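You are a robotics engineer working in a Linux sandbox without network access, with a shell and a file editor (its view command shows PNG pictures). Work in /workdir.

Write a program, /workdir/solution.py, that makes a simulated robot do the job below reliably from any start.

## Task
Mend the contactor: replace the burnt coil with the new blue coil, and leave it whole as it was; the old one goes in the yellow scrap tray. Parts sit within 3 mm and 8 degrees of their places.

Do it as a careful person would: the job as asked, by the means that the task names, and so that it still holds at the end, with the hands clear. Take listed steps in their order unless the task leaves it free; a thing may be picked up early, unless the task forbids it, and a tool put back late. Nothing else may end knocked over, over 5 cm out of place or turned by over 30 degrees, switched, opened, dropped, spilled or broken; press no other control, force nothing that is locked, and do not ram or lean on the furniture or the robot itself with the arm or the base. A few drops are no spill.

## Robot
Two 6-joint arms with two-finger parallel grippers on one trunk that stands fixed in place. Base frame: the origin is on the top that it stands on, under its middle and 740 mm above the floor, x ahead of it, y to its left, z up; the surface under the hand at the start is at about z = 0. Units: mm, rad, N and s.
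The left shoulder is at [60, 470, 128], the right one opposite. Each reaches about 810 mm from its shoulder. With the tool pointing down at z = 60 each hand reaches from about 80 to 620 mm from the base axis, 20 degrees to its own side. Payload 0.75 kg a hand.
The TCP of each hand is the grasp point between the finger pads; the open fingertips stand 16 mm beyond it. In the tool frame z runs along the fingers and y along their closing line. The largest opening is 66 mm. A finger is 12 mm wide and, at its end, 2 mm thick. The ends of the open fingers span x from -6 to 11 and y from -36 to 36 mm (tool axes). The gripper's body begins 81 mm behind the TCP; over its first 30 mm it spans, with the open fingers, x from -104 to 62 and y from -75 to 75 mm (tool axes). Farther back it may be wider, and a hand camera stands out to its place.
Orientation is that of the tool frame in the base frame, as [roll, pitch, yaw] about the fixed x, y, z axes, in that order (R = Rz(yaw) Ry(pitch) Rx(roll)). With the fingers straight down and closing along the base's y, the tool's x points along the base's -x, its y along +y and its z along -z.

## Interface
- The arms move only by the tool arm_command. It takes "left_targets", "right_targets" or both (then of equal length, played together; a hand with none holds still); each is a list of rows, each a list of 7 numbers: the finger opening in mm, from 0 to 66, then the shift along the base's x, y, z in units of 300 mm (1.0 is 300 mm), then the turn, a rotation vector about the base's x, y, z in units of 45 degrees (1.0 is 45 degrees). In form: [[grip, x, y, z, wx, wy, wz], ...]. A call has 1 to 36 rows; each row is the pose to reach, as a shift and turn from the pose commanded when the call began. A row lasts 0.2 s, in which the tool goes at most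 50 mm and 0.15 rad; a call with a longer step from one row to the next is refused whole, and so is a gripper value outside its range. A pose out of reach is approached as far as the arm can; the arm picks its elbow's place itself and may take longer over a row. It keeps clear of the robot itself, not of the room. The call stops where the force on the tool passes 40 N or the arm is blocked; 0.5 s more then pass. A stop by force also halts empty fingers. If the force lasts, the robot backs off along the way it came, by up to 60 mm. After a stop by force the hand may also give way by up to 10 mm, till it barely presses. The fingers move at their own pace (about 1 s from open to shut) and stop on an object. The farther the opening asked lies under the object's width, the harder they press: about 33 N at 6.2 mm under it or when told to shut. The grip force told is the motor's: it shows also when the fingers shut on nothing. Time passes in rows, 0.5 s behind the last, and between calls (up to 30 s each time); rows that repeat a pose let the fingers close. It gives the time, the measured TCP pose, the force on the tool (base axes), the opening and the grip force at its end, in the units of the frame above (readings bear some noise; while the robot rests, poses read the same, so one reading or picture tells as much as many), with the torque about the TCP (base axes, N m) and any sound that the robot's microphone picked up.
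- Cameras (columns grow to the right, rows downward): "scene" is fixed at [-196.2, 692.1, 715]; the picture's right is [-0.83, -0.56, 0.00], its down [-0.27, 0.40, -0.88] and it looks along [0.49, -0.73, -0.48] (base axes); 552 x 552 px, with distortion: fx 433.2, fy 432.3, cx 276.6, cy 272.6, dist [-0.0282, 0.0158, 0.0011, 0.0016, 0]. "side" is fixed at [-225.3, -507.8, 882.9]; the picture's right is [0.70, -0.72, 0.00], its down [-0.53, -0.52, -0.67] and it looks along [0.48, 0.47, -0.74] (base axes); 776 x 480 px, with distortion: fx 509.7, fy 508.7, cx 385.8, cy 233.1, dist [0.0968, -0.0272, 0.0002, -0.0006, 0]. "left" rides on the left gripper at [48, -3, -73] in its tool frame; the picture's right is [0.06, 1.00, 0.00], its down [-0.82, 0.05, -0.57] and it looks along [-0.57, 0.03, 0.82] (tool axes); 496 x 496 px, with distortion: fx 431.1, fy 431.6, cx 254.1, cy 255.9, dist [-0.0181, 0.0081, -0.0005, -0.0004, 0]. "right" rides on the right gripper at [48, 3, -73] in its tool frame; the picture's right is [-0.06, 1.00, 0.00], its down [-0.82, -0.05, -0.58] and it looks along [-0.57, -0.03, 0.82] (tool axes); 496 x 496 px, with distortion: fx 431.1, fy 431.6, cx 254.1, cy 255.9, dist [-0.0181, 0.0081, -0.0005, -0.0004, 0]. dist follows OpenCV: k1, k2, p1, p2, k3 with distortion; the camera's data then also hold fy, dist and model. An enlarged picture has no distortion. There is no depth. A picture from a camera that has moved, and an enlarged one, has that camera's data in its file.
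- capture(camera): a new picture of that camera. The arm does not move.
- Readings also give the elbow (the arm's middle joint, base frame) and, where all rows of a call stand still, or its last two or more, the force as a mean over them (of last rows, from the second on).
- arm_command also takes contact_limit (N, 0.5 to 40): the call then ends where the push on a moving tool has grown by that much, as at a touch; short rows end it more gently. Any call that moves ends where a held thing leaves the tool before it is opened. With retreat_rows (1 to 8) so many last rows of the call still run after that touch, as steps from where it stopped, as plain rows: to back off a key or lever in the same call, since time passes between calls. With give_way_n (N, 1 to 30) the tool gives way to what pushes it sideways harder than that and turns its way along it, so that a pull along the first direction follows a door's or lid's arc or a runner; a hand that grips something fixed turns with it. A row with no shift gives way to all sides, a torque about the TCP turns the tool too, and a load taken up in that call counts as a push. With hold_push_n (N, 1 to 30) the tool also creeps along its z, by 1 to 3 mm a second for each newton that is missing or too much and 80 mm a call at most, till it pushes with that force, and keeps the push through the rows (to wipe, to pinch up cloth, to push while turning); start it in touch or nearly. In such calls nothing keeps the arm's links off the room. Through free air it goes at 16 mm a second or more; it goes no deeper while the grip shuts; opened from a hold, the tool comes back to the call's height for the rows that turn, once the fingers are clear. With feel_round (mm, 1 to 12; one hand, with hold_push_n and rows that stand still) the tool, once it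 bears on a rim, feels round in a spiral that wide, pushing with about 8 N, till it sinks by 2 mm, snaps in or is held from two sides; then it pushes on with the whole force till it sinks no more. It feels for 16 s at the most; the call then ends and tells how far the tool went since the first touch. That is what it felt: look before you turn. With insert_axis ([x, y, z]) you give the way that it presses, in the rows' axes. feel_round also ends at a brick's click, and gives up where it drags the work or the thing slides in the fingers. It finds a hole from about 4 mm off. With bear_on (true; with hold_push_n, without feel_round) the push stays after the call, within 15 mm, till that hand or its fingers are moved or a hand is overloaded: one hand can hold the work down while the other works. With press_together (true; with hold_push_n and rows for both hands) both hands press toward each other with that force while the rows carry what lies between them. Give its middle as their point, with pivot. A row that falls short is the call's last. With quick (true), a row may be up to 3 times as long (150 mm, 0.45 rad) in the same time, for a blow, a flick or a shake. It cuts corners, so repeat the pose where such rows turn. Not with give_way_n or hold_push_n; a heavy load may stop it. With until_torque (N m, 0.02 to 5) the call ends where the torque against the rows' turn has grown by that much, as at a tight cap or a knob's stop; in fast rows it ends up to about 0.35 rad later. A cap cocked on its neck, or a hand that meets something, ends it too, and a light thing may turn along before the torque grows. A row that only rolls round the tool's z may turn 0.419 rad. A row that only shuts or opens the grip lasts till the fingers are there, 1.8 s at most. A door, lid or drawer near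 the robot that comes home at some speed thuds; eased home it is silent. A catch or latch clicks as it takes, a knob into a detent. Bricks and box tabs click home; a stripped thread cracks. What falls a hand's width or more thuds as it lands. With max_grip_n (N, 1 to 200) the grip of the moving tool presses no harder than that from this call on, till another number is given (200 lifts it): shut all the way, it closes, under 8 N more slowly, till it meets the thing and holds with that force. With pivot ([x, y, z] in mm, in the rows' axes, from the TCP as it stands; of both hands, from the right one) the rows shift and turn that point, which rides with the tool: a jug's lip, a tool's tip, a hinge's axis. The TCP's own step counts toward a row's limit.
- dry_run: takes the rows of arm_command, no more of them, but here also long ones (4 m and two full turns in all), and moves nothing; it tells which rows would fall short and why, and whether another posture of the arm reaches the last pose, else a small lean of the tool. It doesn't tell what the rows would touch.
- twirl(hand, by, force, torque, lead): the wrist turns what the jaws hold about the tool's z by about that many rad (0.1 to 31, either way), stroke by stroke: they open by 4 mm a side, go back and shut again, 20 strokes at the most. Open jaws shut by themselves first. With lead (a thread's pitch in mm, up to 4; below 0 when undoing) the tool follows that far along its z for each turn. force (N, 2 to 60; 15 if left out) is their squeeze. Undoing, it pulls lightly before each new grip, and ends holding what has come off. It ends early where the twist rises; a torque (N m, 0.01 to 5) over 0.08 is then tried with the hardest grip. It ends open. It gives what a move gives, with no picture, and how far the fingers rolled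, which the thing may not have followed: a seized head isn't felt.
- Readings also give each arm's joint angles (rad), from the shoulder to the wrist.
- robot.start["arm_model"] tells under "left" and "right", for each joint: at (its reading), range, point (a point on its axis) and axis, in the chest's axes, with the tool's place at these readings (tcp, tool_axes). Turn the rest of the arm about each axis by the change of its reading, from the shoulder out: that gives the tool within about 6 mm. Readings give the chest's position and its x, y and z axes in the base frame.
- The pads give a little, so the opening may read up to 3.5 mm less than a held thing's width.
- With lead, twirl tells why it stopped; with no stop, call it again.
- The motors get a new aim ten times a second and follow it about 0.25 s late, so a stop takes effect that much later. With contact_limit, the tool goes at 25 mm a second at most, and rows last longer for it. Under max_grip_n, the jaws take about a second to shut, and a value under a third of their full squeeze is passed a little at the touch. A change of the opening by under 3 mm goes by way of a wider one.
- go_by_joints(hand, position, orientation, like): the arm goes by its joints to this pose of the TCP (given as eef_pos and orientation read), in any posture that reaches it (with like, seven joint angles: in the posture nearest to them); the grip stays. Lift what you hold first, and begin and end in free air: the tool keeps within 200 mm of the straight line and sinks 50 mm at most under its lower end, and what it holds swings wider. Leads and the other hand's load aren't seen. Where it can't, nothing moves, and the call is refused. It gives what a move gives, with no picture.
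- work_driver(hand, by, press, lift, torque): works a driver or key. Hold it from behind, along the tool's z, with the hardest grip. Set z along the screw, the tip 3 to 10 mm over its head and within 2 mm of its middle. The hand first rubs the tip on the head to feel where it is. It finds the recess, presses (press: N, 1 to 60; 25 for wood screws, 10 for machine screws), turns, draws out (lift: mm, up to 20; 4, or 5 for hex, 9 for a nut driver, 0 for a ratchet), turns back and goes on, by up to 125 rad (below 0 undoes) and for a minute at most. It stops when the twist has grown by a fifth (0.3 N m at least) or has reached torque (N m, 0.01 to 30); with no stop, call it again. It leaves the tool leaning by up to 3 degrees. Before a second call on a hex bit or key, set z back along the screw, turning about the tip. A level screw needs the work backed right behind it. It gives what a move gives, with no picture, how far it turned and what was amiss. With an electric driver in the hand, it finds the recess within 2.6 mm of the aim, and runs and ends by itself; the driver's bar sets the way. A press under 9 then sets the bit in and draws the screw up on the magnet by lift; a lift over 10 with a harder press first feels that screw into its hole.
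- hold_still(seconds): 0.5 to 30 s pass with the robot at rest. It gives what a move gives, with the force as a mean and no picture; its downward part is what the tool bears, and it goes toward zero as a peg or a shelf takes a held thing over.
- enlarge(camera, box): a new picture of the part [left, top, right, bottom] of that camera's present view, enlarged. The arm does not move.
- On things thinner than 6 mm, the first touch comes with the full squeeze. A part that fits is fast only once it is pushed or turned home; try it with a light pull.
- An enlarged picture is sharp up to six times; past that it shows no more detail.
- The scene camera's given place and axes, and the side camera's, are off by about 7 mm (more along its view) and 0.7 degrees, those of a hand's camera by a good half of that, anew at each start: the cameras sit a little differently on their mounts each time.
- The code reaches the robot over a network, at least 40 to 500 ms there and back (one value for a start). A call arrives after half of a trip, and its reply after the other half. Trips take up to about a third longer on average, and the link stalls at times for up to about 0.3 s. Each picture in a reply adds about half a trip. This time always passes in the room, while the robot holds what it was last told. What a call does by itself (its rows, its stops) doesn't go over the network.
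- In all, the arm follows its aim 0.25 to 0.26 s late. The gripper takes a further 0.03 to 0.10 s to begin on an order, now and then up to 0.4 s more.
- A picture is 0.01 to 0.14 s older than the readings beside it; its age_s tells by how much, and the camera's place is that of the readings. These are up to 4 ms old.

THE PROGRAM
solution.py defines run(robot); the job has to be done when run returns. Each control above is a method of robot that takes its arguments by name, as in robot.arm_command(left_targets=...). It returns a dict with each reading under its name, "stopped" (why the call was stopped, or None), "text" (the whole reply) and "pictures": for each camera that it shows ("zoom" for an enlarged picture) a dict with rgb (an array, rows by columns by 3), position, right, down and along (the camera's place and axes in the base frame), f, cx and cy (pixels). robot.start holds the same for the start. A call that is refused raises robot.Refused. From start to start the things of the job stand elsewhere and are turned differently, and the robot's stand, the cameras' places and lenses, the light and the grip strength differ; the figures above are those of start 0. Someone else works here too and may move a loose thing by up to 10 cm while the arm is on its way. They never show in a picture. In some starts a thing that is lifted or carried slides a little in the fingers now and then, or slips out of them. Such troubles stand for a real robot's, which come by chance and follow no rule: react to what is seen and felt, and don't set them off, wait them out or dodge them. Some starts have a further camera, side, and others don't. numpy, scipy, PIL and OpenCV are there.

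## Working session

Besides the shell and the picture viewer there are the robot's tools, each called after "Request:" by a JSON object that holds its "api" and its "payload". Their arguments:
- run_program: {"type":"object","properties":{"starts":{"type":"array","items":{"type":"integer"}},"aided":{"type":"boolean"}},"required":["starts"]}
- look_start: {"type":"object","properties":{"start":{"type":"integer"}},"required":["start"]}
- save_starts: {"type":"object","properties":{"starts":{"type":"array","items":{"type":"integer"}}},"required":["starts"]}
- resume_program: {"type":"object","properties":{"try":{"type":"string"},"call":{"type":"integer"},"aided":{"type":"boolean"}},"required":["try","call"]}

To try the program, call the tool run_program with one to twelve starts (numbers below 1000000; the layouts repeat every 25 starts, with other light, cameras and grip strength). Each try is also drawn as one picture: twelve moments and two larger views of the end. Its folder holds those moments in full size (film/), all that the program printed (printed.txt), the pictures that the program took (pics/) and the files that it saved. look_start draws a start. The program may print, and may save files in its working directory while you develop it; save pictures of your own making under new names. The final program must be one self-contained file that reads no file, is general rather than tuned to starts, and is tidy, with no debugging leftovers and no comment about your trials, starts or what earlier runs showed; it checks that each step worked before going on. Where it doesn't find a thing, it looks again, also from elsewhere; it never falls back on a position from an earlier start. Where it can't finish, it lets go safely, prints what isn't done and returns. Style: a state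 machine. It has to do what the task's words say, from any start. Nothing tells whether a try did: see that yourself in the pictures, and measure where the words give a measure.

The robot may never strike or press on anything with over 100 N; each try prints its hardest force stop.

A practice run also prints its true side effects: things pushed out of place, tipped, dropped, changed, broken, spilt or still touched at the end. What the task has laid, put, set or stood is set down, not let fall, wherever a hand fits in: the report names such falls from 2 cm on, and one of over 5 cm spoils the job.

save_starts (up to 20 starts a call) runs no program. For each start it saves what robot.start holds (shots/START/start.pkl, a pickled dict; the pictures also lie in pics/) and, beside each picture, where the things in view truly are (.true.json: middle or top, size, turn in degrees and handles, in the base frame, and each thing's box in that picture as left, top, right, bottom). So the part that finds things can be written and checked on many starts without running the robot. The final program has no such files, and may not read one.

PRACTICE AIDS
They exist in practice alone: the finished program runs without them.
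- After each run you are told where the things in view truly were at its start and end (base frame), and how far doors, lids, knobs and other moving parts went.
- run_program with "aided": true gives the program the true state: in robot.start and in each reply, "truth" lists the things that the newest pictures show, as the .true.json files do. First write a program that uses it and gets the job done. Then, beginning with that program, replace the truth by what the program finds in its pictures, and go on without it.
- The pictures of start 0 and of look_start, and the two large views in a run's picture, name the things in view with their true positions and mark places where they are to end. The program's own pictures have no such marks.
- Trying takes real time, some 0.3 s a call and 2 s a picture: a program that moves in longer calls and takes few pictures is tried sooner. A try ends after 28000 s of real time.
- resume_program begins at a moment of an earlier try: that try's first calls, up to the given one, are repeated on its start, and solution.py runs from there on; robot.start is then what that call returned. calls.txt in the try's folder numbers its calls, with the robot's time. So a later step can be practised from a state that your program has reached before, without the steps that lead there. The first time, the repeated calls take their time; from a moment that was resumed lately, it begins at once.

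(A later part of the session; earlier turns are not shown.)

View /workdir/view/a.png

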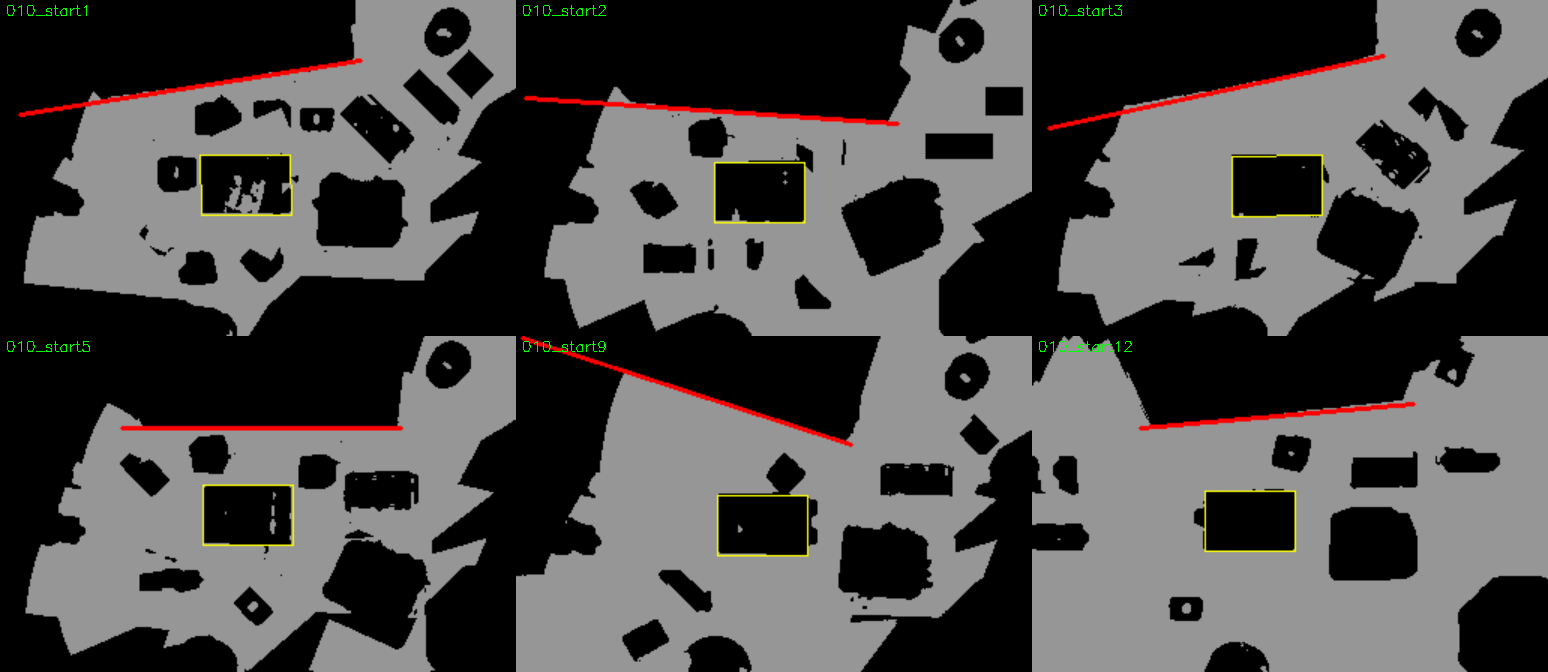

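```bash
cd /workdir && wc -l src/*.py && cat src/a_geom.py src/b_shapes.py
```

```text
   87 src/a_geom.py
  176 src/b_shapes.py
  273 src/c_vision.py
  214 src/d_arm.py
  133 src/e_room.py
  460 src/f_job.py
 1343 total
import itertools
import math
from enum import Enum, auto

import cv2
import numpy as np
from scipy.spatial.transform import Rotation

DEG = math.pi / 180


# ---------------------------------------------------------------- geometry (mm, rad)

def frame(rot=np.eye(3), pos=(0, 0, 0)):
    pose = np.eye(4)
    pose[:3, :3], pose[:3, 3] = rot, pos
    return pose


def turn(vector):
    return Rotation.from_rotvec(vector).as_matrix()


def level(x=0.0, y=0.0, z=0.0, yaw=0.0):
    return frame(turn([0, 0, yaw]), (x, y, z))


def inv(pose):
    return frame(pose[:3, :3].T, -pose[:3, :3].T @ pose[:3, 3])


def apply(pose, points):
    return np.asarray(points, float) @ pose[:3, :3].T + pose[:3, 3]


def nudge(pose, step):
    """The pose shifted by step[:3] and turned about its own origin by step[3:]."""
    step = np.asarray(step, float)
    return frame(turn(step[3:]) @ pose[:3, :3], pose[:3, 3] + step[:3])


def gap(start, end):
    """The step that nudges start into end."""
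    rot = Rotation.from_matrix(end[:3, :3] @ start[:3, :3].T)
    return np.r_[end[:3, 3] - start[:3, 3], rot.as_rotvec()]


def raised(pose, height):
    return nudge(pose, [0, 0, height, 0, 0, 0])


def yaw_of(pose):
    return math.atan2(pose[1, 0], pose[0, 0])


def tilt_of(pose):
    return math.acos(np.clip(pose[2, 2], -1, 1))


def wrap(angle, period=2 * math.pi):
    return (angle + period / 2) % period - period / 2


def norm(vector):
    return float(np.linalg.norm(vector))


def unit(vectors):
    return vectors / (np.linalg.norm(vectors, axis=-1, keepdims=True) + 1e-12)


def box_corners(size):
    return np.array(list(itertools.product((-0.5, 0.5), (-0.5, 0.5), (0, 1)))) * size


def lever(arm):
    """Maps a step about some point to the step of a point that lies `arm` from it."""
    matrix = np.eye(6)
    matrix[:3, 3:] = np.cross(np.eye(3), arm).T
    return matrix


def spread(shift, angle, axes=np.eye(3)):
    """Covariance of a pose from its deviations along and about the given axes."""
    both = np.kron(np.eye(2), axes)
    return both @ np.diag(np.r_[np.ones(3) * shift, np.ones(3) * angle] ** 2) @ both.T


# ---------------------------------------------------------------- shapes of the things

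# Log brightness, log(red / green) and log(blue / green) of each material.
MATERIALS = {
    'bench': (4.8, -0.16, -0.12), 'steel': (4.9, 0.0, 0.0), 'black': (3.7, 0.0, 0.0),
    'core': (4.4, 0.0, 0.0), 'brass': (4.8, 0.3, -0.7), 'red': (4.3, 0.9, 0.0),
    'white': (5.3, 0.0, -0.08), 'grey': (4.8, 0.0, 0.0), 'blue': (4.5, -0.55, 0.6),
    'burnt': (3.6, 0.05, 0.0), 'yellow': (4.8, 0.2, -1.3), 'shade': (3.6, 0.0, 0.0),
    'any': (np.nan, np.nan, np.nan),
}
SIDE_SHADING = 0.35


class Shape:
    """A rigid thing: boxes that hide what is behind them, and points along its edges."""

    def __init__(self):
        self.boxes = np.zeros((0, 6))
        self.colours = np.zeros((0, 3))
        self.discs = np.zeros(0, bool)
        self.points = np.zeros((0, 3))
        self.tangents = np.zeros((0, 3))

    def _edge(self, points, tangents):
        self.points = np.vstack([self.points, points])
        self.tangents = np.vstack([self.tangents, np.broadcast_to(tangents, points.shape)])

    def _solid(self, material, x, y, half_x, half_y, low, high, disc=False):
        self.boxes = np.vstack([self.boxes, [x - half_x, y - half_y, low, x + half_x, y + half_y, high]])
        self.colours = np.vstack([self.colours, MATERIALS[material]])
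        self.discs = np.r_[self.discs, disc]

    def line(self, start, end, trim=1.0, pitch=2.5):
        start, end = np.array(start, float), np.array(end, float)
        length = norm(end - start)
        count = max(0, round((length - 2 * trim) / pitch))
        along = trim + (np.arange(count) + 0.5) / count * (length - 2 * trim)
        self._edge(start + along[:, None] * unit(end - start), unit(end - start))

    def box(self, material, x, y, half_x, half_y, low, high, edges='top', trim=1.0, pitch=2.5):
        self._solid(material, x, y, half_x, half_y, low, high)
        corners = [(x + i * half_x, y + j * half_y) for i, j in ((1, 1), (-1, 1), (-1, -1), (1, -1))]
        for here, there in zip(corners, corners[1:] + corners[:1]):
            if 'top' in edges:
                self.line((*here, high), (*there, high), trim, pitch)
            if 'foot' in edges:
                self.line((*here, low), (*there, low), trim, pitch)
            if 'upright' in edges:
                self.line((*here, low), (*here, high), 1.0, pitch)

    def disc(self, material, x, y, radius, low, high):
        self._solid(material, x, y, radius, radius, low, high, True)
        angle = np.arange(10) * math.pi / 5
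        cos, sin, zero = np.cos(angle), np.sin(angle), np.zeros(10)
        self._edge(np.c_[x + radius * cos, y + radius * sin, zero + high], np.c_[-sin, cos, zero])

    def joined(self, other, height):
        both = Shape()
        both.boxes = np.vstack([self.boxes, other.boxes + [0, 0, height] * 2])
        both.colours = np.vstack([self.colours, other.colours])
        both.discs = np.r_[self.discs, other.discs]
        both.points = np.vstack([self.points, other.points + [0, 0, height]])
        both.tangents = np.vstack([self.tangents, other.tangents])
        return both

    def cast(self, pose, origin, rays):
        """How far along each ray the shape is met, and its colour there."""
        origin = apply(inv(pose), origin)
        rays = rays @ pose[:3, :3]
        rays = np.where(abs(rays) < 1e-9, 1e-9, rays)[:, None]
        one, two = (self.boxes[:, :3] - origin) / rays, (self.boxes[:, 3:] - origin) / rays
        entries = np.minimum(one, two)
        near, far = entries.max(2), np.maximum(one, two).min(2)
        met = (near <= far) & (near > 0)
        if self.discs.any():
            boxes = self.boxes[self.discs]
            off = origin[:2] + near[:, self.discs, None] * rays[..., :2] - (boxes[:, :2] + boxes[:, 3:5]) / 2
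            met[:, self.discs] &= np.linalg.norm(off, axis=2) < (boxes[:, 3] - boxes[:, 0]) / 2
        near = np.where(met, near, np.inf)
        rows, first = np.arange(len(near)), near.argmin(1)
        face = unit(pose[:3, :3].T)[entries[rows, first].argmax(1)]
        colours = self.colours[first]
        colours[:, 0] -= SIDE_SHADING * (1 - abs(face[:, 2]))
        return near[rows, first], colours


# Each shape has its origin in the middle of its foot, x along its length and z up.

def housing_shape():
    shape = Shape()
    shape.box('steel', 0, 0, 74.9, 49.8, 0, 3.7, 'top', 5, 4)
    shape.box('black', 0, 0, 51.6, 37.6, 3.7, 20, 'top foot', 3, 4)
    for x, half in ((-34.2, 5.2), (0, 8.3), (34.2, 5.2)):
        shape.box('black', x, 0, half, 8.8, 20, 54.8, '')
        shape.box('core', x, 0, half, 8.8, 54.8, 55)
    for end in (-1, 1):
        shape.box('black', end * 47.25, 0, 4.55, 26.7, 20, 69.2, 'upright', pitch=4)
        for side in (-1, 1):
            shape.line((end * 47.25 + side * 4.55, -6.8, 69.2), (end * 47.25 + side * 4.55, 6.8, 69.2))
            shape.box('black', end * 47.25, side * 16.75, 4.55, 9.95, 69.2, 85.2, 'upright top')
            shape.disc('any', end * 67, side * 41, 4.3, 3.7, 4.9)
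        for x in (-30, 0, 30):
            shape.box('brass', x, end * 32.7, 7, 4.8, 20, 20.8, pitch=2)
    return shape


def cover_shape():
    shape = Shape()
    shape.box('grey', 0, 0, 55.8, 26.7, 8.2, 24, 'top foot', 3)
    for side in (-1, 1):
        shape.box('grey', side * 54.4, 0, 1.4, 26.7, 0, 8.2, 'foot')
        for x, y in itertools.product((-27, 0, 27), (13.1, 18.1, 23.1)):
            shape.box('shade', x, side * y, 7.2, 1.4, 23.9, 24.02, trim=0.5, pitch=3)
    return shape


def armature_shape():
    shape = Shape()
    shape.box('red', 0, 0, 41.2, 16.1, 9.7, 22.2, 'top foot', 3)
    shape.box('black', 0, 0, 40.4, 9.2, 0, 9.7, 'foot')
    for end in (-1, 1):
        shape.box('red', end * 45.85, 0, 4.65, 6.1, 9.7, 17, 'top foot')
    for x in (-27, 0, 27):
        shape.box('brass', x, 0, 4.8, 14.9, 22.2, 23.6)
        for side in (-1, 1):
            shape.disc('steel', x, side * 11, 2.9, 23.6, 24)
    return shape


def retainer_shape():
    shape = Shape()
    shape.box('white', 0, 0, 25.9, 17.9, 0, 9, 'top foot', 4, 2)
    shape.box('shade', 0, 0, 8.7, 9.7, 8.9, 9.02, pitch=2)
    for end in (-1, 1):
        shape.disc('shade', end * 18, 0, 2.8, 8.9, 9.02)
    return shape


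def coil_shape(bobbin, pads):
    shape = Shape()
    shape.box(bobbin, 0, 0, 24.9, 22, 23.5, 26, 'top', 4, 2)
    shape.box(bobbin, 0, 0, 24.9, 22, 0, 2.5, 'foot', 4, 2)
    shape.box(bobbin, 0, 0, 23.5, 20.5, 2.5, 23.5, '')
    shape.box('any', 0, 0, 8.6, 9.5, 25.9, 26.02, pitch=2)
    for end in (-1, 1):
        shape.box(pads, end * 18, -end * 17.5, 4.4, 2.9, 26, 26.2, trim=0.7, pitch=1.5)
    return shape


def tray_shape():
    shape = Shape()
    shape.box('yellow', 0, 0, 65, 55, 0, 4, 'foot', 10, 4)
    for side in (-1, 1):
        shape.box('yellow', side * 63.5, 0, 1.5, 55, 4, 30, '')
        shape.box('yellow', 0, side * 53.5, 65, 1.5, 4, 30, '')
        shape.line((side * 65, -55, 30), (side * 65, 55, 30), 10, 3)
        shape.line((-65, side * 55, 30), (65, side * 55, 30), 10, 3)
    return shape


def finger_outlines(opening):
    """For each finger, in the tool frame: the edge that the hand's camera sees, from outer to inner."""
    outline = np.array([(15, 15.5, -15), (9.3, 0.1, 16), (-0.9, 0, 15.8), (-25, 6.7, -50)])
    return [(outline + [0, opening / 2, 0]) * [1, side, 1] for side in (-1, 1)]


def finger_shape(opening):
    shape = Shape()
    one, other = finger_outlines(opening)
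    for outline in (one[::-1], other):
        for start, end in zip(outline, outline[1:]):
            shape.line(start, end, 0.6, 1)
    return shape
```

```bash
cd /workdir && cat src/c_vision.py
```

```text
# ---------------------------------------------------------------- fitting shapes to pictures

CELL = 2.5
MAP = np.dstack(np.meshgrid(np.arange(0, 560, CELL), np.arange(-520, 340, CELL), indexing='ij'))


class View:
    """An undistorted picture, its camera's pose and the things known to be in the way."""

    def __init__(self, picture):
        self.focal = np.array([picture['f'], picture.get('fy', picture['f'])])
        self.centre = np.array([picture['cx'], picture['cy']])
        rgb = picture['rgb']
        self.size = np.array(rgb.shape[1::-1])
        if 'dist' in picture:
            lens = np.array([[self.focal[0], 0, self.centre[0]], [0, self.focal[1], self.centre[1]], [0, 0, 1]])
            maps = cv2.initUndistortRectifyMap(lens, np.array(picture['dist'], float), None, lens,
                                               rgb.shape[1::-1], cv2.CV_32FC1)
            rgb = cv2.remap(rgb, *maps, cv2.INTER_CUBIC, borderMode=cv2.BORDER_REPLICATE)
        self.rgb = rgb
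        left, _, right = np.linalg.svd(np.array([picture['right'], picture['down'], picture['along']]).T)
        self.pose = frame(left @ right, picture['position'])
        log = np.log(cv2.GaussianBlur(rgb.astype(np.float32), (0, 0), 0.7) + 12)
        self.colour = np.dstack([log.mean(2), log[..., 0] - log[..., 1], log[..., 2] - log[..., 1]])
        self.free = np.zeros(rgb.shape[:2], np.uint8)
        self.free[3:-3, 3:-3] = 1
        self._slopes = self._kinds = None

    @property
    def eye(self):
        return self.pose[:3, 3]

    def depth(self, points):
        return (np.asarray(points, float) - self.eye) @ self.pose[:3, 2]

    def project(self, points):
        local = apply(inv(self.pose), points)
        return local[..., :2] / np.maximum(local[..., 2:], 1e-3) * self.focal + self.centre

    def rays(self, pixels):
        flat = (np.asarray(pixels, float) - self.centre) / self.focal
        return np.concatenate([flat, np.ones_like(flat[..., :1])], -1) @ self.pose[:3, :3].T

    def on_plane(self, pixels, height):
        rays = self.rays(pixels)
        return self.eye + rays * (height - self.eye[2]) / rays[..., 2:]

    def sample(self, image, pixels, outside=0):
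        pixels = np.atleast_2d(pixels).astype(np.float32)
        grid = pixels if pixels.ndim == 3 else pixels[:, None]
        values = cv2.remap(image, grid[..., 0], grid[..., 1], cv2.INTER_LINEAR, borderValue=outside)
        return values if pixels.ndim == 3 else values[:, 0]

    def shows(self, pixels):
        return self.sample(self.free, pixels) > 0

    def hide_fingers(self, tool, opening):
        for outline in finger_outlines(opening):
            outer, tip, heel, inner = self.project(apply(tool, outline))
            far = [tip + 900 * unit(outer - tip), heel + 900 * unit(inner - heel)]
            corners = np.int32([far[0], tip, heel, far[1]])
            cv2.fillPoly(self.free, [corners], 0)
            cv2.polylines(self.free, [corners], True, 0, 7)

    def hide_box(self, pose, size):
        corners = self.project(apply(pose, box_corners(size)))
        outline = cv2.convexHull(np.int32(np.clip(corners, -3000, 3000)))
        cv2.fillPoly(self.free, [outline], 0)
        cv2.polylines(self.free, [outline], True, 0, 5)

    def from_above(self, image, height):
        """An image of this view laid on the bench map at some height, and where it is in sight."""
        points = np.dstack([MAP, np.full(MAP.shape[:2], float(height))])
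        pixels = self.project(points)
        return self.sample(image.astype(np.float32), pixels), self.shows(pixels) & (self.depth(points) > 20)

    def kinds(self):
        """Masks of the kinds of surface, told apart by their colour against that of the bench."""
        if self._kinds is None:
            colour = cv2.GaussianBlur(self.colour, (0, 0), 1.0)
            laid, seen = self.from_above(colour, 0)
            greens = laid[seen & (abs(laid[..., 1] + 0.2) < 0.15) & (abs(laid[..., 2] + 0.14) < 0.16)]
            bench = np.median(greens, 0) if len(greens) > 200 else MATERIALS['bench']
            light, red, blue = np.moveaxis(colour - bench, 2, 0)
            green = (abs(red + 0.03) < 0.09) & (abs(blue) < 0.13) & (light > -1)
            neutral = ~green & (abs(red - 0.17) < 0.17) & (abs(blue - 0.08) < 0.22)
            self._kinds = {'bench': green, 'pale': neutral & (light > -0.6), 'dark': ~green & (light < -0.45),
                           'red': (red > 0.45) & (blue > -0.3), 'blue': (blue > 0.35) & (red < 0),
                           'yellow': (blue < -0.45) & (red > 0.1)}
        return self._kinds

    def slopes(self):
        """Colour gradients at half size, and where they count."""
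        if self._slopes is None:
            half = cv2.GaussianBlur(self.colour, (0, 0), 1.2)[::2, ::2]
            self._slopes = [cv2.Sobel(half, cv2.CV_32F, *order, scale=0.3) for order in ((1, 0), (0, 1))]
        return self._slopes, self.free[::2, ::2]


class Edges:
    """The edge points of a shape that face a camera, with the contrast expected across each."""

    def __init__(self, view, shape, pose, others=(), most=900):
        points = apply(pose, shape.points)
        pixels = view.project(points)
        keep = (view.depth(points) > 12) & (abs(pixels - view.size / 2) < view.size / 2 + 60).all(1)
        index = np.flatnonzero(keep)
        scene = [item for item in ((shape, pose), *others) if len(item[0].boxes)]
        rays = points[index] - view.eye
        reach = self._meet(scene, view.eye, rays)[0]
        index = index[(1 - reach) * np.linalg.norm(rays, axis=1) < 0.5]
        index = index[np.unique(np.linspace(0, len(index) - 1, min(most, len(index))).astype(int))]
        self.index, self.points, self.tangents = index, shape.points[index], shape.tangents[index]
        pixels, normals = self.place(view, pose)
        (_, ahead), (_, behind) = (self._meet(scene, view.eye, view.rays(pixels + side * normals))
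                                   for side in (1.5, -1.5))
        step = np.nan_to_num(ahead - behind) if len(shape.boxes) else np.tile([1.0, 0, 0], (len(index), 1))
        self.sign = np.sign(step[:, 0]) * (abs(step[:, 0]) > 0.6)
        hue = np.linalg.norm(step[:, 1:], axis=1)
        self.hue = unit(step[:, 1:]) * (hue > 0.12)[:, None]
        self.vivid = hue > 0.45
        self.weight = np.where((self.sign != 0) | (hue > 0.12), 1.0, 0.5)

    @staticmethod
    def _meet(scene, eye, rays):
        reach, colours = np.full(len(rays), np.inf), np.tile(MATERIALS['bench'], (len(rays), 1))
        for shape, pose in scene:
            near, colour = shape.cast(pose, eye, rays)
            colours = np.where((near < reach)[:, None], colour, colours)
            reach = np.minimum(near, reach)
        return reach, colours

    def place(self, view, pose):
        pixels = view.project(apply(pose, self.points))
        along = unit(view.project(apply(pose, self.points + 0.1 * self.tangents)) - pixels)
        return pixels, np.c_[-along[:, 1], along[:, 0]]

    def response(self, step):
        """How strongly colour steps (points x ... x 3) agree with each point's expected contrast."""
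        def each(values):
            return values.reshape((-1,) + (1,) * (step.ndim - 2)).astype(np.float32)
        sign = each(self.sign)
        light = np.where(sign == 0, abs(step[..., 0]), np.maximum(sign * step[..., 0], 0))
        hue = np.maximum(each(self.hue[:, 0]) * step[..., 1] + each(self.hue[:, 1]) * step[..., 2], 0)
        return np.where(each(self.vivid) > 0, np.minimum(light, 2 * hue) + hue, light + 2 * hue)


class Fit:
    """A fitted pose, its covariance, and the share of the edges in view that the picture bears out."""

    def __init__(self, pose, cov, support, count):
        self.pose, self.cov, self.support, self.count = pose, cov, support, count
        self.good = support > 0.6 and count >= 40


def slide(view, edges, poses, reach, margin=8):
    """Slides each of some nearly equal poses over the picture; gives (score, pose) at the best places."""
    (slope_x, slope_y), free = view.slopes()
    pixels, normals = edges.place(view, poses[0])
    middle, reach = np.round(pixels / 2).astype(int), int(reach / 2)
    span = np.arange(-reach - margin, reach + margin + 1)
    rows = np.clip(middle[:, 1, None] + span, 0, free.shape[0] - 1)[:, :, None]
    cols = np.clip(middle[:, 0, None] + span, 0, free.shape[1] - 1)[:, None, :]
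    across, down = slope_x[rows, cols], slope_y[rows, cols]
    nx, ny = normals.T.astype(np.float32)[:, :, None, None, None]
    strength = edges.response(nx * across + ny * down) - 0.7 * abs(ny * across - nx * down)[..., 0]
    strength = np.maximum(strength, 0)
    maps = np.where(free[rows, cols] > 0, strength / (strength + 0.15), 0.25).astype(np.float32)
    maps = np.array([cv2.dilate(one, np.ones((2, 2))) for one in maps]) * edges.weight[:, None, None]
    windows = np.lib.stride_tricks.sliding_window_view(maps.astype(np.float32), (2 * reach + 1,) * 2, (1, 2))
    found = []
    for pose in poses:
        points = apply(pose, edges.points)
        start = np.clip(np.round(view.project(points) / 2 + 0.5).astype(int) - middle + margin, 0, 2 * margin)
        total = windows[np.arange(len(start)), start[:, 1], start[:, 0]].sum(0) / edges.weight.sum()
        row, col = np.unravel_index(total.argmax(), total.shape)
        centre = view.project(points.mean(0))
        old, new = unit(view.rays([centre, centre + 2 * (np.array([col, row]) - reach)]))
        swing = frame(turn(np.cross(old, new)), view.eye) @ frame(pos=-view.eye)
        found.append((float(total[row, col]), swing @ pose))
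    return found


def refine(view, shape, pose, prior, cov, others=(), radii=(6, 4, 3, 2, 2)):
    """Pulls the shape's edges onto the nearest matching edges of the picture."""
    stiffness, support, count = np.linalg.inv(cov), 0.0, 0
    information = stiffness
    for stage, radius in enumerate(radii):
        if stage in (0, 2):
            edges = Edges(view, shape, pose, others)
        if len(edges.points) < 10:
            break
        pixels, normals = edges.place(view, pose)
        offsets, strength = edge_offsets(view, edges, pixels, normals, radius)
        seen = view.shows(pixels) * edges.weight
        points = apply(pose, edges.points)
        local = apply(inv(view.pose), points)
        pull = normals * view.focal / local[:, 2:]
        pull = np.c_[pull, -(pull * local[:, :2]).sum(1) / local[:, 2]] @ view.pose[:3, :3].T
        jacobian = np.c_[pull, np.cross(points - pose[:3, 3], pull)]
        step, noise = np.zeros(6), 0.3 * radius
        for _ in range(4):
            misses = offsets - jacobian @ step
            weights = seen * strength / (1 + (misses / noise) ** 2) / (3 * noise) ** 2
            information = jacobian.T @ (weights[:, None] * jacobian) + stiffness
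            step = np.linalg.solve(information, jacobian.T @ (weights * offsets) + stiffness @ gap(pose, prior))
        pose = nudge(pose, step)
        borne = (abs(offsets - jacobian @ step) < 1.2) * np.minimum(2 * strength, 1)
        support, count = float(seen @ borne / max(seen.sum(), 1)), int((seen > 0).sum())
    return Fit(pose, np.linalg.inv(information), support, count)


def edge_offsets(view, edges, pixels, normals, radius):
    """For each edge point: how far along its normal the likeliest edge lies, and how clear it is."""
    span = np.arange(-radius - 1.5, radius + 1.6, 0.5)
    along = np.c_[normals[:, 1], -normals[:, 0]]
    grid = pixels[:, None] + span[:, None] * normals[:, None]
    profile = sum(view.sample(view.colour, grid + side * along[:, None]) for side in (-1.2, 0, 1.2)) / 3
    strength = edges.response(profile[:, 4:] - profile[:, :-4]) * view.shows(grid)[:, 2:-2]
    before, here, after = strength[:, :-2], strength[:, 1:-1], strength[:, 2:]
    peak = (here > before) & (here >= after) & (here > 0.02)
    offsets = span[3:-3] + 0.25 * (before - after) / np.minimum(before - 2 * here + after, -1e-6) * peak
    clear = peak * here / (here + 0.12)
    rows, best = np.arange(len(pixels)), (clear * np.exp(-(offsets / radius) ** 2)).argmax(1)
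    return offsets[rows, best], clear[rows, best]


def locate(view, shape, prior, cov, others=(), tries=60):
    """The best fit of a shape round a pose that is known up to the covariance `cov`."""
    edges = Edges(view, shape, prior, others, most=320)
    if len(edges.points) < 10:
        return Fit(prior, cov, 0.0, 0)
    centre = edges.place(view, prior)[0].mean(0)
    poses, shifts = [prior], [0.0]
    for step in np.random.default_rng(0).multivariate_normal(np.zeros(6), cov, tries):
        pose = nudge(prior, step)
        moved = edges.place(view, pose)[0].mean(0)
        old, new = unit(view.rays([moved, centre]))
        poses.append(frame(turn(np.cross(old, new)), view.eye) @ frame(pos=-view.eye) @ pose)
        shifts.append(norm(moved - centre))
    found = slide(view, edges, poses, np.clip(1.3 * max(shifts), 6, 90))
    found.sort(key=lambda item: -item[0])
    fits = [refine(view, shape, pose, prior, cov, others) for _, pose in found[:4]]
    return max(fits, key=lambda fit: fit.support * fit.count)


def patches(view, kind, size, height, most=3):
    """Poses at which the view shows a level rectangle of this kind of surface, the likeliest first."""
    laid, seen = view.from_above(view.kinds()[kind], height + size[2])
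    laid, seen = laid * seen, seen.astype(np.float32)
    cells, count = np.argwhere(laid > 0.5), int(norm(size[:2]) / 2 / CELL) + 4
    if len(cells) < 20:
        return []
    window = tuple(slice(max(low - count, 0), high + count) for low, high in zip(cells.min(0), cells.max(0)))
    places, span = MAP[window], np.arange(-count, count + 1) * CELL
    yaws, scores = np.arange(0, 180, 10) * DEG, []
    for yaw in yaws:
        local = np.dstack(np.meshgrid(span, span, indexing='ij')) @ turn([0, 0, yaw])[:2, :2]
        outside = (abs(local) - np.array(size[:2]) / 2).max(2)
        shares = []
        for zone in (outside <= 0, (outside > 1) & (outside < 9)):
            found, in_sight = (cv2.filter2D(image[window], -1, np.float32(zone / zone.sum()),
                                            borderType=cv2.BORDER_CONSTANT) for image in (laid, seen))
            shares.append(found / np.maximum(in_sight, 0.6))
        scores.append(shares[0] - shares[1] - 0.4 * (1 - in_sight))
    best, score, found = np.argmax(scores, 0), np.max(scores, 0), []
    while len(found) < most and score.max() > 0.25:
        cell = np.unravel_index(score.argmax(), score.shape)
        found.append(level(*places[cell], height, yaws[best[cell]]))
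        score[np.linalg.norm(places - places[cell], axis=2) < 0.7 * size[0]] = 0
    return found
```

```bash
cd /workdir && cat src/d_arm.py
```

```text
# ---------------------------------------------------------------- the arms

OPEN = 66.0
FINGERTIP = 16.0
DOWN = frame(np.diag([1.0, -1.0, -1.0]))
JOINTS = [0, 1, 3, 4, 5, 6]
UPPER_ARM, FOREARM, HAND = 306.0, 300.0, 200.0
PLAY = np.array([0.0015, 0.008, 0.005, 0.002, 0.002, 0.002])    # half the dead band of each joint
JOINT_ERROR = np.array([1.0, 1.0, 1.2, 1.8, 2.5, 4.0]) * DEG


class Setback(Exception):
    """Something did not go as planned; the step is to be taken up again."""


def heading_of(tool):
    """The way that a downward hand's camera looks."""
    return math.atan2(-tool[1, 0], -tool[0, 0])


def downward(x, y, z, heading):
    return level(x, y, z, heading + math.pi) @ DOWN


class Arm:
    """One arm with its camera. It learns from its pictures how far its readings are off.

    The filter's state: six joint offsets, a pose error that drifts as the arm moves, and the
    x, y and yaw of the contactor.
    """

    def __init__(self, robot, side):
        self.robot, self.side, self.reply = robot, side, robot.start
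        self.model = robot.start['arm_model'][side]
        self.chest = np.array(robot.start['chest position'], float)
        self.shoulder = self.chest + self.model['point'][1]
        self.drift = spread(1.0, 0.25 * DEG)
        self.state = np.zeros(15)
        self.cov = np.diag(np.r_[JOINT_ERROR ** 2, np.diag(self.drift), np.zeros(3)])
        self.slack = np.zeros(6)
        self.grip = OPEN
        self.sounds = ''
        self.load = None        # the part in the fingers
        self.hold = None        # its pose in the tool frame
        self.mount, self.mount_known = None, False
        self.view_of(robot.start['pictures'][side])

    # ---- readings

    def reading(self, name):
        return self.reply[f'{self.side}_{name}']

    @property
    def read_pose(self):
        return frame(Rotation.from_euler('xyz', self.reading('orientation')).as_matrix(), self.reading('eef_pos'))

    def jacobian(self):
        moved, columns = np.eye(4), []
        for joint in JOINTS:
            point, axis = apply(moved, self.model['point'][joint]), moved[:3, :3] @ self.model['axis'][joint]
            columns.append(np.r_[np.cross(axis, self.reading('eef_pos') - self.chest - point), axis])
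            swing = turn(axis * (self.reading('joint angles')[joint] - self.model['at'][joint]))
            moved = frame(swing, point - swing @ point) @ moved
        return np.array(columns).T

    def effect(self):
        """How the filter's state shifts and turns the tool."""
        return np.hstack([self.jacobian(), np.eye(6), np.zeros((6, 3))])

    @property
    def pose(self):
        return nudge(self.read_pose, self.effect() @ self.state)

    # ---- seeing

    def look(self):
        return self.view_of(self.robot.capture(camera=self.side)['pictures'][self.side])

    def view_of(self, picture):
        view, opening = View(picture), self.reading('opening')
        if not self.mount_known and self.load is None:
            tool = self.read_pose
            arm = lever(tool[:3, 3] - view.eye)
            fingers = locate(view, finger_shape(opening), tool, arm @ spread(4, 0.25 * DEG) @ arm.T)
            self.mount_known = fingers.support > 0.85
            self.mount = inv(fingers.pose if fingers.good else tool) @ view.pose
        view.pose = self.pose @ self.mount
        view.hide_fingers(self.pose, opening)
        return view

    def sight(self, view, shape, pose, doubt, others=(), landmark=False, learn=True):
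        """Fits a thing that is at `pose` up to the covariance `doubt`; gives its pose or None."""
        seen = -lever(pose[:3, 3] - self.pose[:3, 3]) @ self.effect()
        seen[[0, 1, 5], [12, 13, 14]] = landmark
        expected = seen @ self.cov @ seen.T + doubt
        fit = locate(view, shape, pose, expected, others)
        surprise = gap(pose, fit.pose)
        if not fit.good or surprise @ np.linalg.solve(expected, surprise) > 50:
            return None
        in_view = inv(view.pose) @ fit.pose
        if learn:
            gain = self.cov @ seen.T @ np.linalg.inv(expected)
            self.state += gain @ surprise
            self.cov -= gain @ (expected - fit.cov) @ gain.T
            view.pose = self.pose @ self.mount
        return view.pose @ in_view

    def set_landmark(self, pose):
        self.state[12:] = *pose[:2, 3], yaw_of(pose)
        self.cov[12:], self.cov[:, 12:] = 0, 0
        self.cov[12:, 12:] = np.diag([15, 15, 8 * DEG]) ** 2

    @property
    def landmark(self):
        return level(*self.state[12:14], 0, self.state[14])

    # ---- posture

    def wrist_roll(self, tool):
        away = tool[:2, 3] - self.shoulder[:2]
        return wrap(math.atan2(away[1], away[0]) - heading_of(tool))

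    def posture(self, tool):
        """How far the wrist is from the shoulder at this pose of the tool, and where the elbow is."""
        wrist = apply(tool, (0, 0, -HAND)) - self.shoulder
        reach, out = norm(wrist), norm(wrist[:2])
        rise = math.atan2(wrist[2], out) + math.acos(
            np.clip((UPPER_ARM ** 2 + reach ** 2 - FOREARM ** 2) / (2 * UPPER_ARM * reach), -1, 1))
        return reach, self.shoulder + UPPER_ARM * np.r_[wrist[:2] / out * math.cos(rise), math.sin(rise)]

    def line(self, start, end, pace):
        """Poses from start to end, turning the way that the wrist can."""
        swing = wrap(heading_of(end) - heading_of(start))
        swing += 2 * math.pi * round((self.wrist_roll(start) - self.wrist_roll(end) - swing) / (2 * math.pi))
        rest = gap(start, nudge(end, [0, 0, 0, 0, 0, -swing]))
        count = math.ceil(max(norm(rest[:3]) / pace, (abs(swing) + norm(rest[3:])) / 0.125, 1))
        return [nudge(nudge(start, rest * share), [0, 0, 0, 0, 0, swing * share])
                for share in np.arange(1, count + 1) / count]

    # ---- moving

    def command(self, steps, **options):
        """Runs rows, each a step from the commanded pose; gives why they were stopped, or None."""
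        rows = [[float(value) for value in (self.grip, *step[:3] / 300, *step[3:] / (45 * DEG))] for step in steps]
        before = self.read_pose
        self.reply = self.robot.arm_command(**{f'{self.side}_targets': rows}, **options)
        self.sounds += ''.join(line for line in self.reply['text'].splitlines() if line.startswith('heard'))
        moved = gap(before, self.read_pose)
        kept = np.ones(15)
        kept[6:12] = 0.98 * math.exp(-norm(moved[:3]) / 300 - norm(moved[3:]) / 2)
        self.state *= kept
        self.cov *= np.outer(kept, kept)
        self.cov[6:12, 6:12] += (1 - kept[6] ** 2) * self.drift
        if self.load and self.reading('opening') < self.load.size[1] - 8:
            name, self.load.pose, self.load = self.load.name, self.pose @ self.hold, None
            raise Setback(f'the {name} slipped out of the fingers')
        return self.reply['stopped']

    def follow(self, poses, **options):
        """Takes the tool through the poses, first taking up the slack of the joints that are to turn."""
        while poses:
            batch, poses = poses[:20], poses[20:]
            jacobian, error = self.jacobian(), self.effect() @ self.state
            steps = [gap(self.read_pose, nudge(pose, -error)) for pose in batch]
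            first, last = np.linalg.solve(jacobian, np.array([steps[:3][-1], steps[-1] - ([0] + steps)[-2]]).T).T
            take_up = (PLAY * np.sign(first) - self.slack) * np.clip(abs(first) / 0.002 - 0.5, 0, 1)
            self.slack = np.clip(self.slack + take_up + last * min(len(steps) - 1, 3), -PLAY, PLAY)
            stopped = self.command(paced([step + jacobian @ take_up for step in steps]), **options)
            if stopped:
                return stopped
        return None

    def move(self, target, pace=30, **options):
        stopped = self.follow(self.line(self.pose, target, pace), **options)
        if stopped:
            raise Setback(f'the {self.side} arm was stopped: {stopped}')

    def settle(self, target, tolerance=1.5, tries=3):
        for _ in range(tries):
            if miss(self.pose, target) < tolerance:
                break
            self.move(target, 12)

    def press(self, force, seconds, **options):
        """Lets the tool sink until it bears on something with this force."""
        self.command([np.zeros(6)] * round(seconds / 0.2), hold_push_n=force, insert_axis=[0, 0, -1], **options)

    def set_fingers(self, opening):
        self.grip = opening
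        self.command([np.zeros(6)] * 2)

    def let_go(self):
        if self.load:
            self.load.pose, self.load = self.pose @ self.hold, None
        self.set_fingers(OPEN)


def paced(steps):
    """The steps, with more put between wherever one row would be too long."""
    rows, last = [], np.zeros(6)
    for step in steps:
        change = gap(nudge(np.eye(4), last), nudge(np.eye(4), step))
        count = math.ceil(max(norm(change[:3]) / 48, norm(change[3:]) / 0.145, 1))
        rows += [last + (step - last) * (index + 1) / count for index in range(count)]
        last = step
    return rows


def miss(pose, target):
    """How far apart two poses are, as felt some 40 mm from their origin."""
    step = gap(pose, target)
    return max(norm(step[:3]), 40 * norm(step[3:]))
```

```bash
cd /workdir && cat src/e_room.py
```

```text
# ---------------------------------------------------------------- room to move

HOUSING = (150.0, 100.0, 86.0)
POSTS = (112.0, 76.0)
CLUTTER_TOP = 55.0          # nothing that lies on the bench is taller
LONGEST_REACH = 588.0
WALL_GAP = 485.0            # how far to the contactor's right the side wall lets the elbow go
MAST_RADIUS = 45.0
LEAFLET_WIDTH, LEAFLET_HEIGHT, LEAFLET_LEAN = 420.0, 265.0, 0.5
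# The corners of the gripper's body and camera, and the fingertips, in the tool frame.
BULK = np.array([(x, side * y, z) for side in (-1, 1) for x, y, z in (
    (-104, 25, -81), (-30, 75, -81), (30, 75, -81), (66, 18, -62), (40, 18, -55), (5, 38, 10))])


class Room:
    """What is known of the free bench, the leaflet and the contactor, and the routes that follow."""

    def __init__(self):
        self.housing = None
        self.top = 102.0
        self.leaflet = None     # a pose on its foot line, x pointing behind it
        self.ends = (-LEAFLET_WIDTH, LEAFLET_WIDTH)
        self.bare = np.zeros(MAP.shape[:2], bool)

    def is_bare(self, points):
        cells = np.round((points[..., :2] - MAP[0, 0]) / CELL).astype(int)
        inside = np.clip(cells, 0, np.array(self.bare.shape) - 1)
        return self.bare[inside[..., 0], inside[..., 1]] & (inside == cells).all(-1)

    def chart(self, view):
        """Enters the bare bench that a view shows; only a steep view can tell that a place is taken."""
        bench, seen = view.from_above(view.kinds()['bench'], 0)
        bench = cv2.medianBlur(np.uint8(bench > 0.5), 3) > 0
        slant = np.linalg.norm(MAP - view.eye[:2], axis=2) / view.eye[2]
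        self.bare = np.where(seen & (slant < 0.6), bench, self.bare | (bench & seen & (slant < 1.5)))
        if self.leaflet is not None:
            span = np.arange(0, LEAFLET_WIDTH, 5.0)
            self.ends = [side * span[np.r_[self.is_bare(apply(self.leaflet, np.outer(span, (0, side, 0)) + (30, 0, 0)))[:-1],
                                           True].argmax()] for side in (-1, 1)]

    def find_leaflet(self, view):
        """Looks for a long straight line where the bench ends at something wide and pale."""
        bench, seen = view.from_above(view.kinds()['bench'], 0)
        bench, other = (bench > 0.5) & seen, (bench <= 0.5) & seen
        rows = int(60 / CELL)
        foot = bench[:-rows - 1] & np.lib.stride_tricks.sliding_window_view(other[1:], rows, 0)[:-1].all(2)
        points = MAP[:-rows - 1][foot]
        points = points[points[:, 0] > self.housing[0, 3] + HOUSING[1] / 2]
        best = points[:0]
        for yaw in np.arange(-35, 36) * DEG:
            depth = points @ (math.cos(yaw), math.sin(yaw))
            near = abs(depth - depth[:, None]) < 1.5 * CELL
            if len(points) and near.sum(1).max() > len(best):
                best, facing = points[near[near.sum(1).argmax()]], yaw
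        if len(best) * CELL > 90:
            self.leaflet = level(*best.mean(0), 0, facing)
        return self.leaflet is not None

    def leaflet_gap(self, points):
        """The least distance of the points from the leaflet, and the level way in which it grows."""
        if self.leaflet is None:
            return np.inf, np.zeros(3)
        local = apply(inv(self.leaflet), points)
        gaps = np.c_[LEAFLET_LEAN * local[:, 2] - local[:, 0], self.ends[0] - local[:, 1],
                     local[:, 1] - self.ends[1], local[:, 2] - LEAFLET_HEIGHT]
        return gaps.max(1).min(), -self.leaflet[:3, 0]

    def margins(self, arm, tool):
        """For each limit on a pose of the tool: the room to spare, and the way that gives more."""
        bulk = apply(tool, BULK)
        reach, elbow = arm.posture(tool)
        outward = np.r_[unit(tool[:2, 3] - arm.shoulder[:2]), 0]
        wall = arm.shoulder[1] - 35 if self.housing is None else self.housing[1, 3] - WALL_GAP
        leaflet, forward = self.leaflet_gap(bulk)
        return [(LONGEST_REACH - reach, -outward),
                (elbow[1] - wall if arm.side == 'right' else arm.shoulder[1] + 60 - elbow[1], outward),
                (norm(tool[:2, 3] - arm.shoulder[:2]) - 170, outward),
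                (leaflet - 15, forward),
                (np.linalg.norm(bulk[:, :2], axis=1).min() - MAST_RADIUS, np.r_[unit(tool[:2, 3]), 0])]

    def margin(self, arm, tool, beside_housing=True):
        spare = [room for room, _ in self.margins(arm, tool)] + [150 * (2.9 - abs(arm.wrist_roll(tool)))]
        if beside_housing and self.housing is not None:
            local = apply(inv(self.housing) @ tool, BULK)
            spare.append(np.c_[abs(local[:, :2]) - np.array(POSTS) / 2, local[:, 2] - self.top].max(1).min() - 6)
        return min(spare)

    def eased(self, arm, tool):
        """The pose, shifted sideways as far as its limits ask."""
        for _ in range(30):
            spare, way = min(self.margins(arm, tool), key=lambda limit: limit[0])
            if spare >= 0:
                break
            tool = nudge(tool, np.r_[way * min(1 - spare, 10), 0, 0, 0])
        return tool

    def aloft(self, arm, tool):
        """The pose, raised until the fingers and their load pass over everything near."""
        points = apply(tool, [(5, -40, FINGERTIP), (5, 0, FINGERTIP), (5, 40, FINGERTIP)])
        if arm.load:
            points = np.vstack([points, apply(tool @ arm.hold, box_corners(arm.load.size))])
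        floor = self.top + 15
        if self.housing is not None:
            beside = (abs(apply(inv(self.housing), points)[:, :2]) - np.array(POSTS) / 2).max(1).min()
            floor = max(CLUTTER_TOP, floor - 1.2 * max(beside - 25, 0))
        return raised(tool, max(floor - points[:, 2].min(), 0))

    def travel(self, arm, target):
        """Takes the tool to the target, or as little over it as is safe to move at."""
        start, end = self.aloft(arm, arm.pose), self.aloft(arm, target)
        if start[2, 3] > arm.pose[2, 3] + 4:
            arm.move(start, 12)
        route = [self.aloft(arm, self.eased(arm, self.aloft(arm, pose)))
                 for pose in arm.line(arm.pose, end, 22 if arm.load else 32)]
        stopped = arm.follow(route + route[-1:])
        if stopped:
            raise Setback(f'the {arm.side} arm was stopped: {stopped}')
        arm.settle(route[-1], 6, 2)

    def viewpoint(self, arm, point, height, slant):
        """A pose with the camera `height` over a point and that point `slant` ahead of the vertical, or None."""
        best, least = None, np.inf
        for heading in heading_of(arm.pose) + np.arange(-6, 6) * 30 * DEG:
            back = (height * math.tan(slant) - arm.mount[0, 3]) * np.array([math.cos(heading), math.sin(heading)])
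            ideal = self.aloft(arm, downward(*point[:2] - back, point[2] + height + arm.mount[2, 3], heading))
            tool = self.eased(arm, ideal)
            shift = norm(tool[:3, 3] - ideal[:3, 3])
            cost = shift + 12 * abs(arm.wrist_roll(tool) - arm.wrist_roll(arm.pose))
            if shift < 0.4 * height and self.margin(arm, tool) > -1 and cost < least:
                best, least = tool, cost
        return best
```

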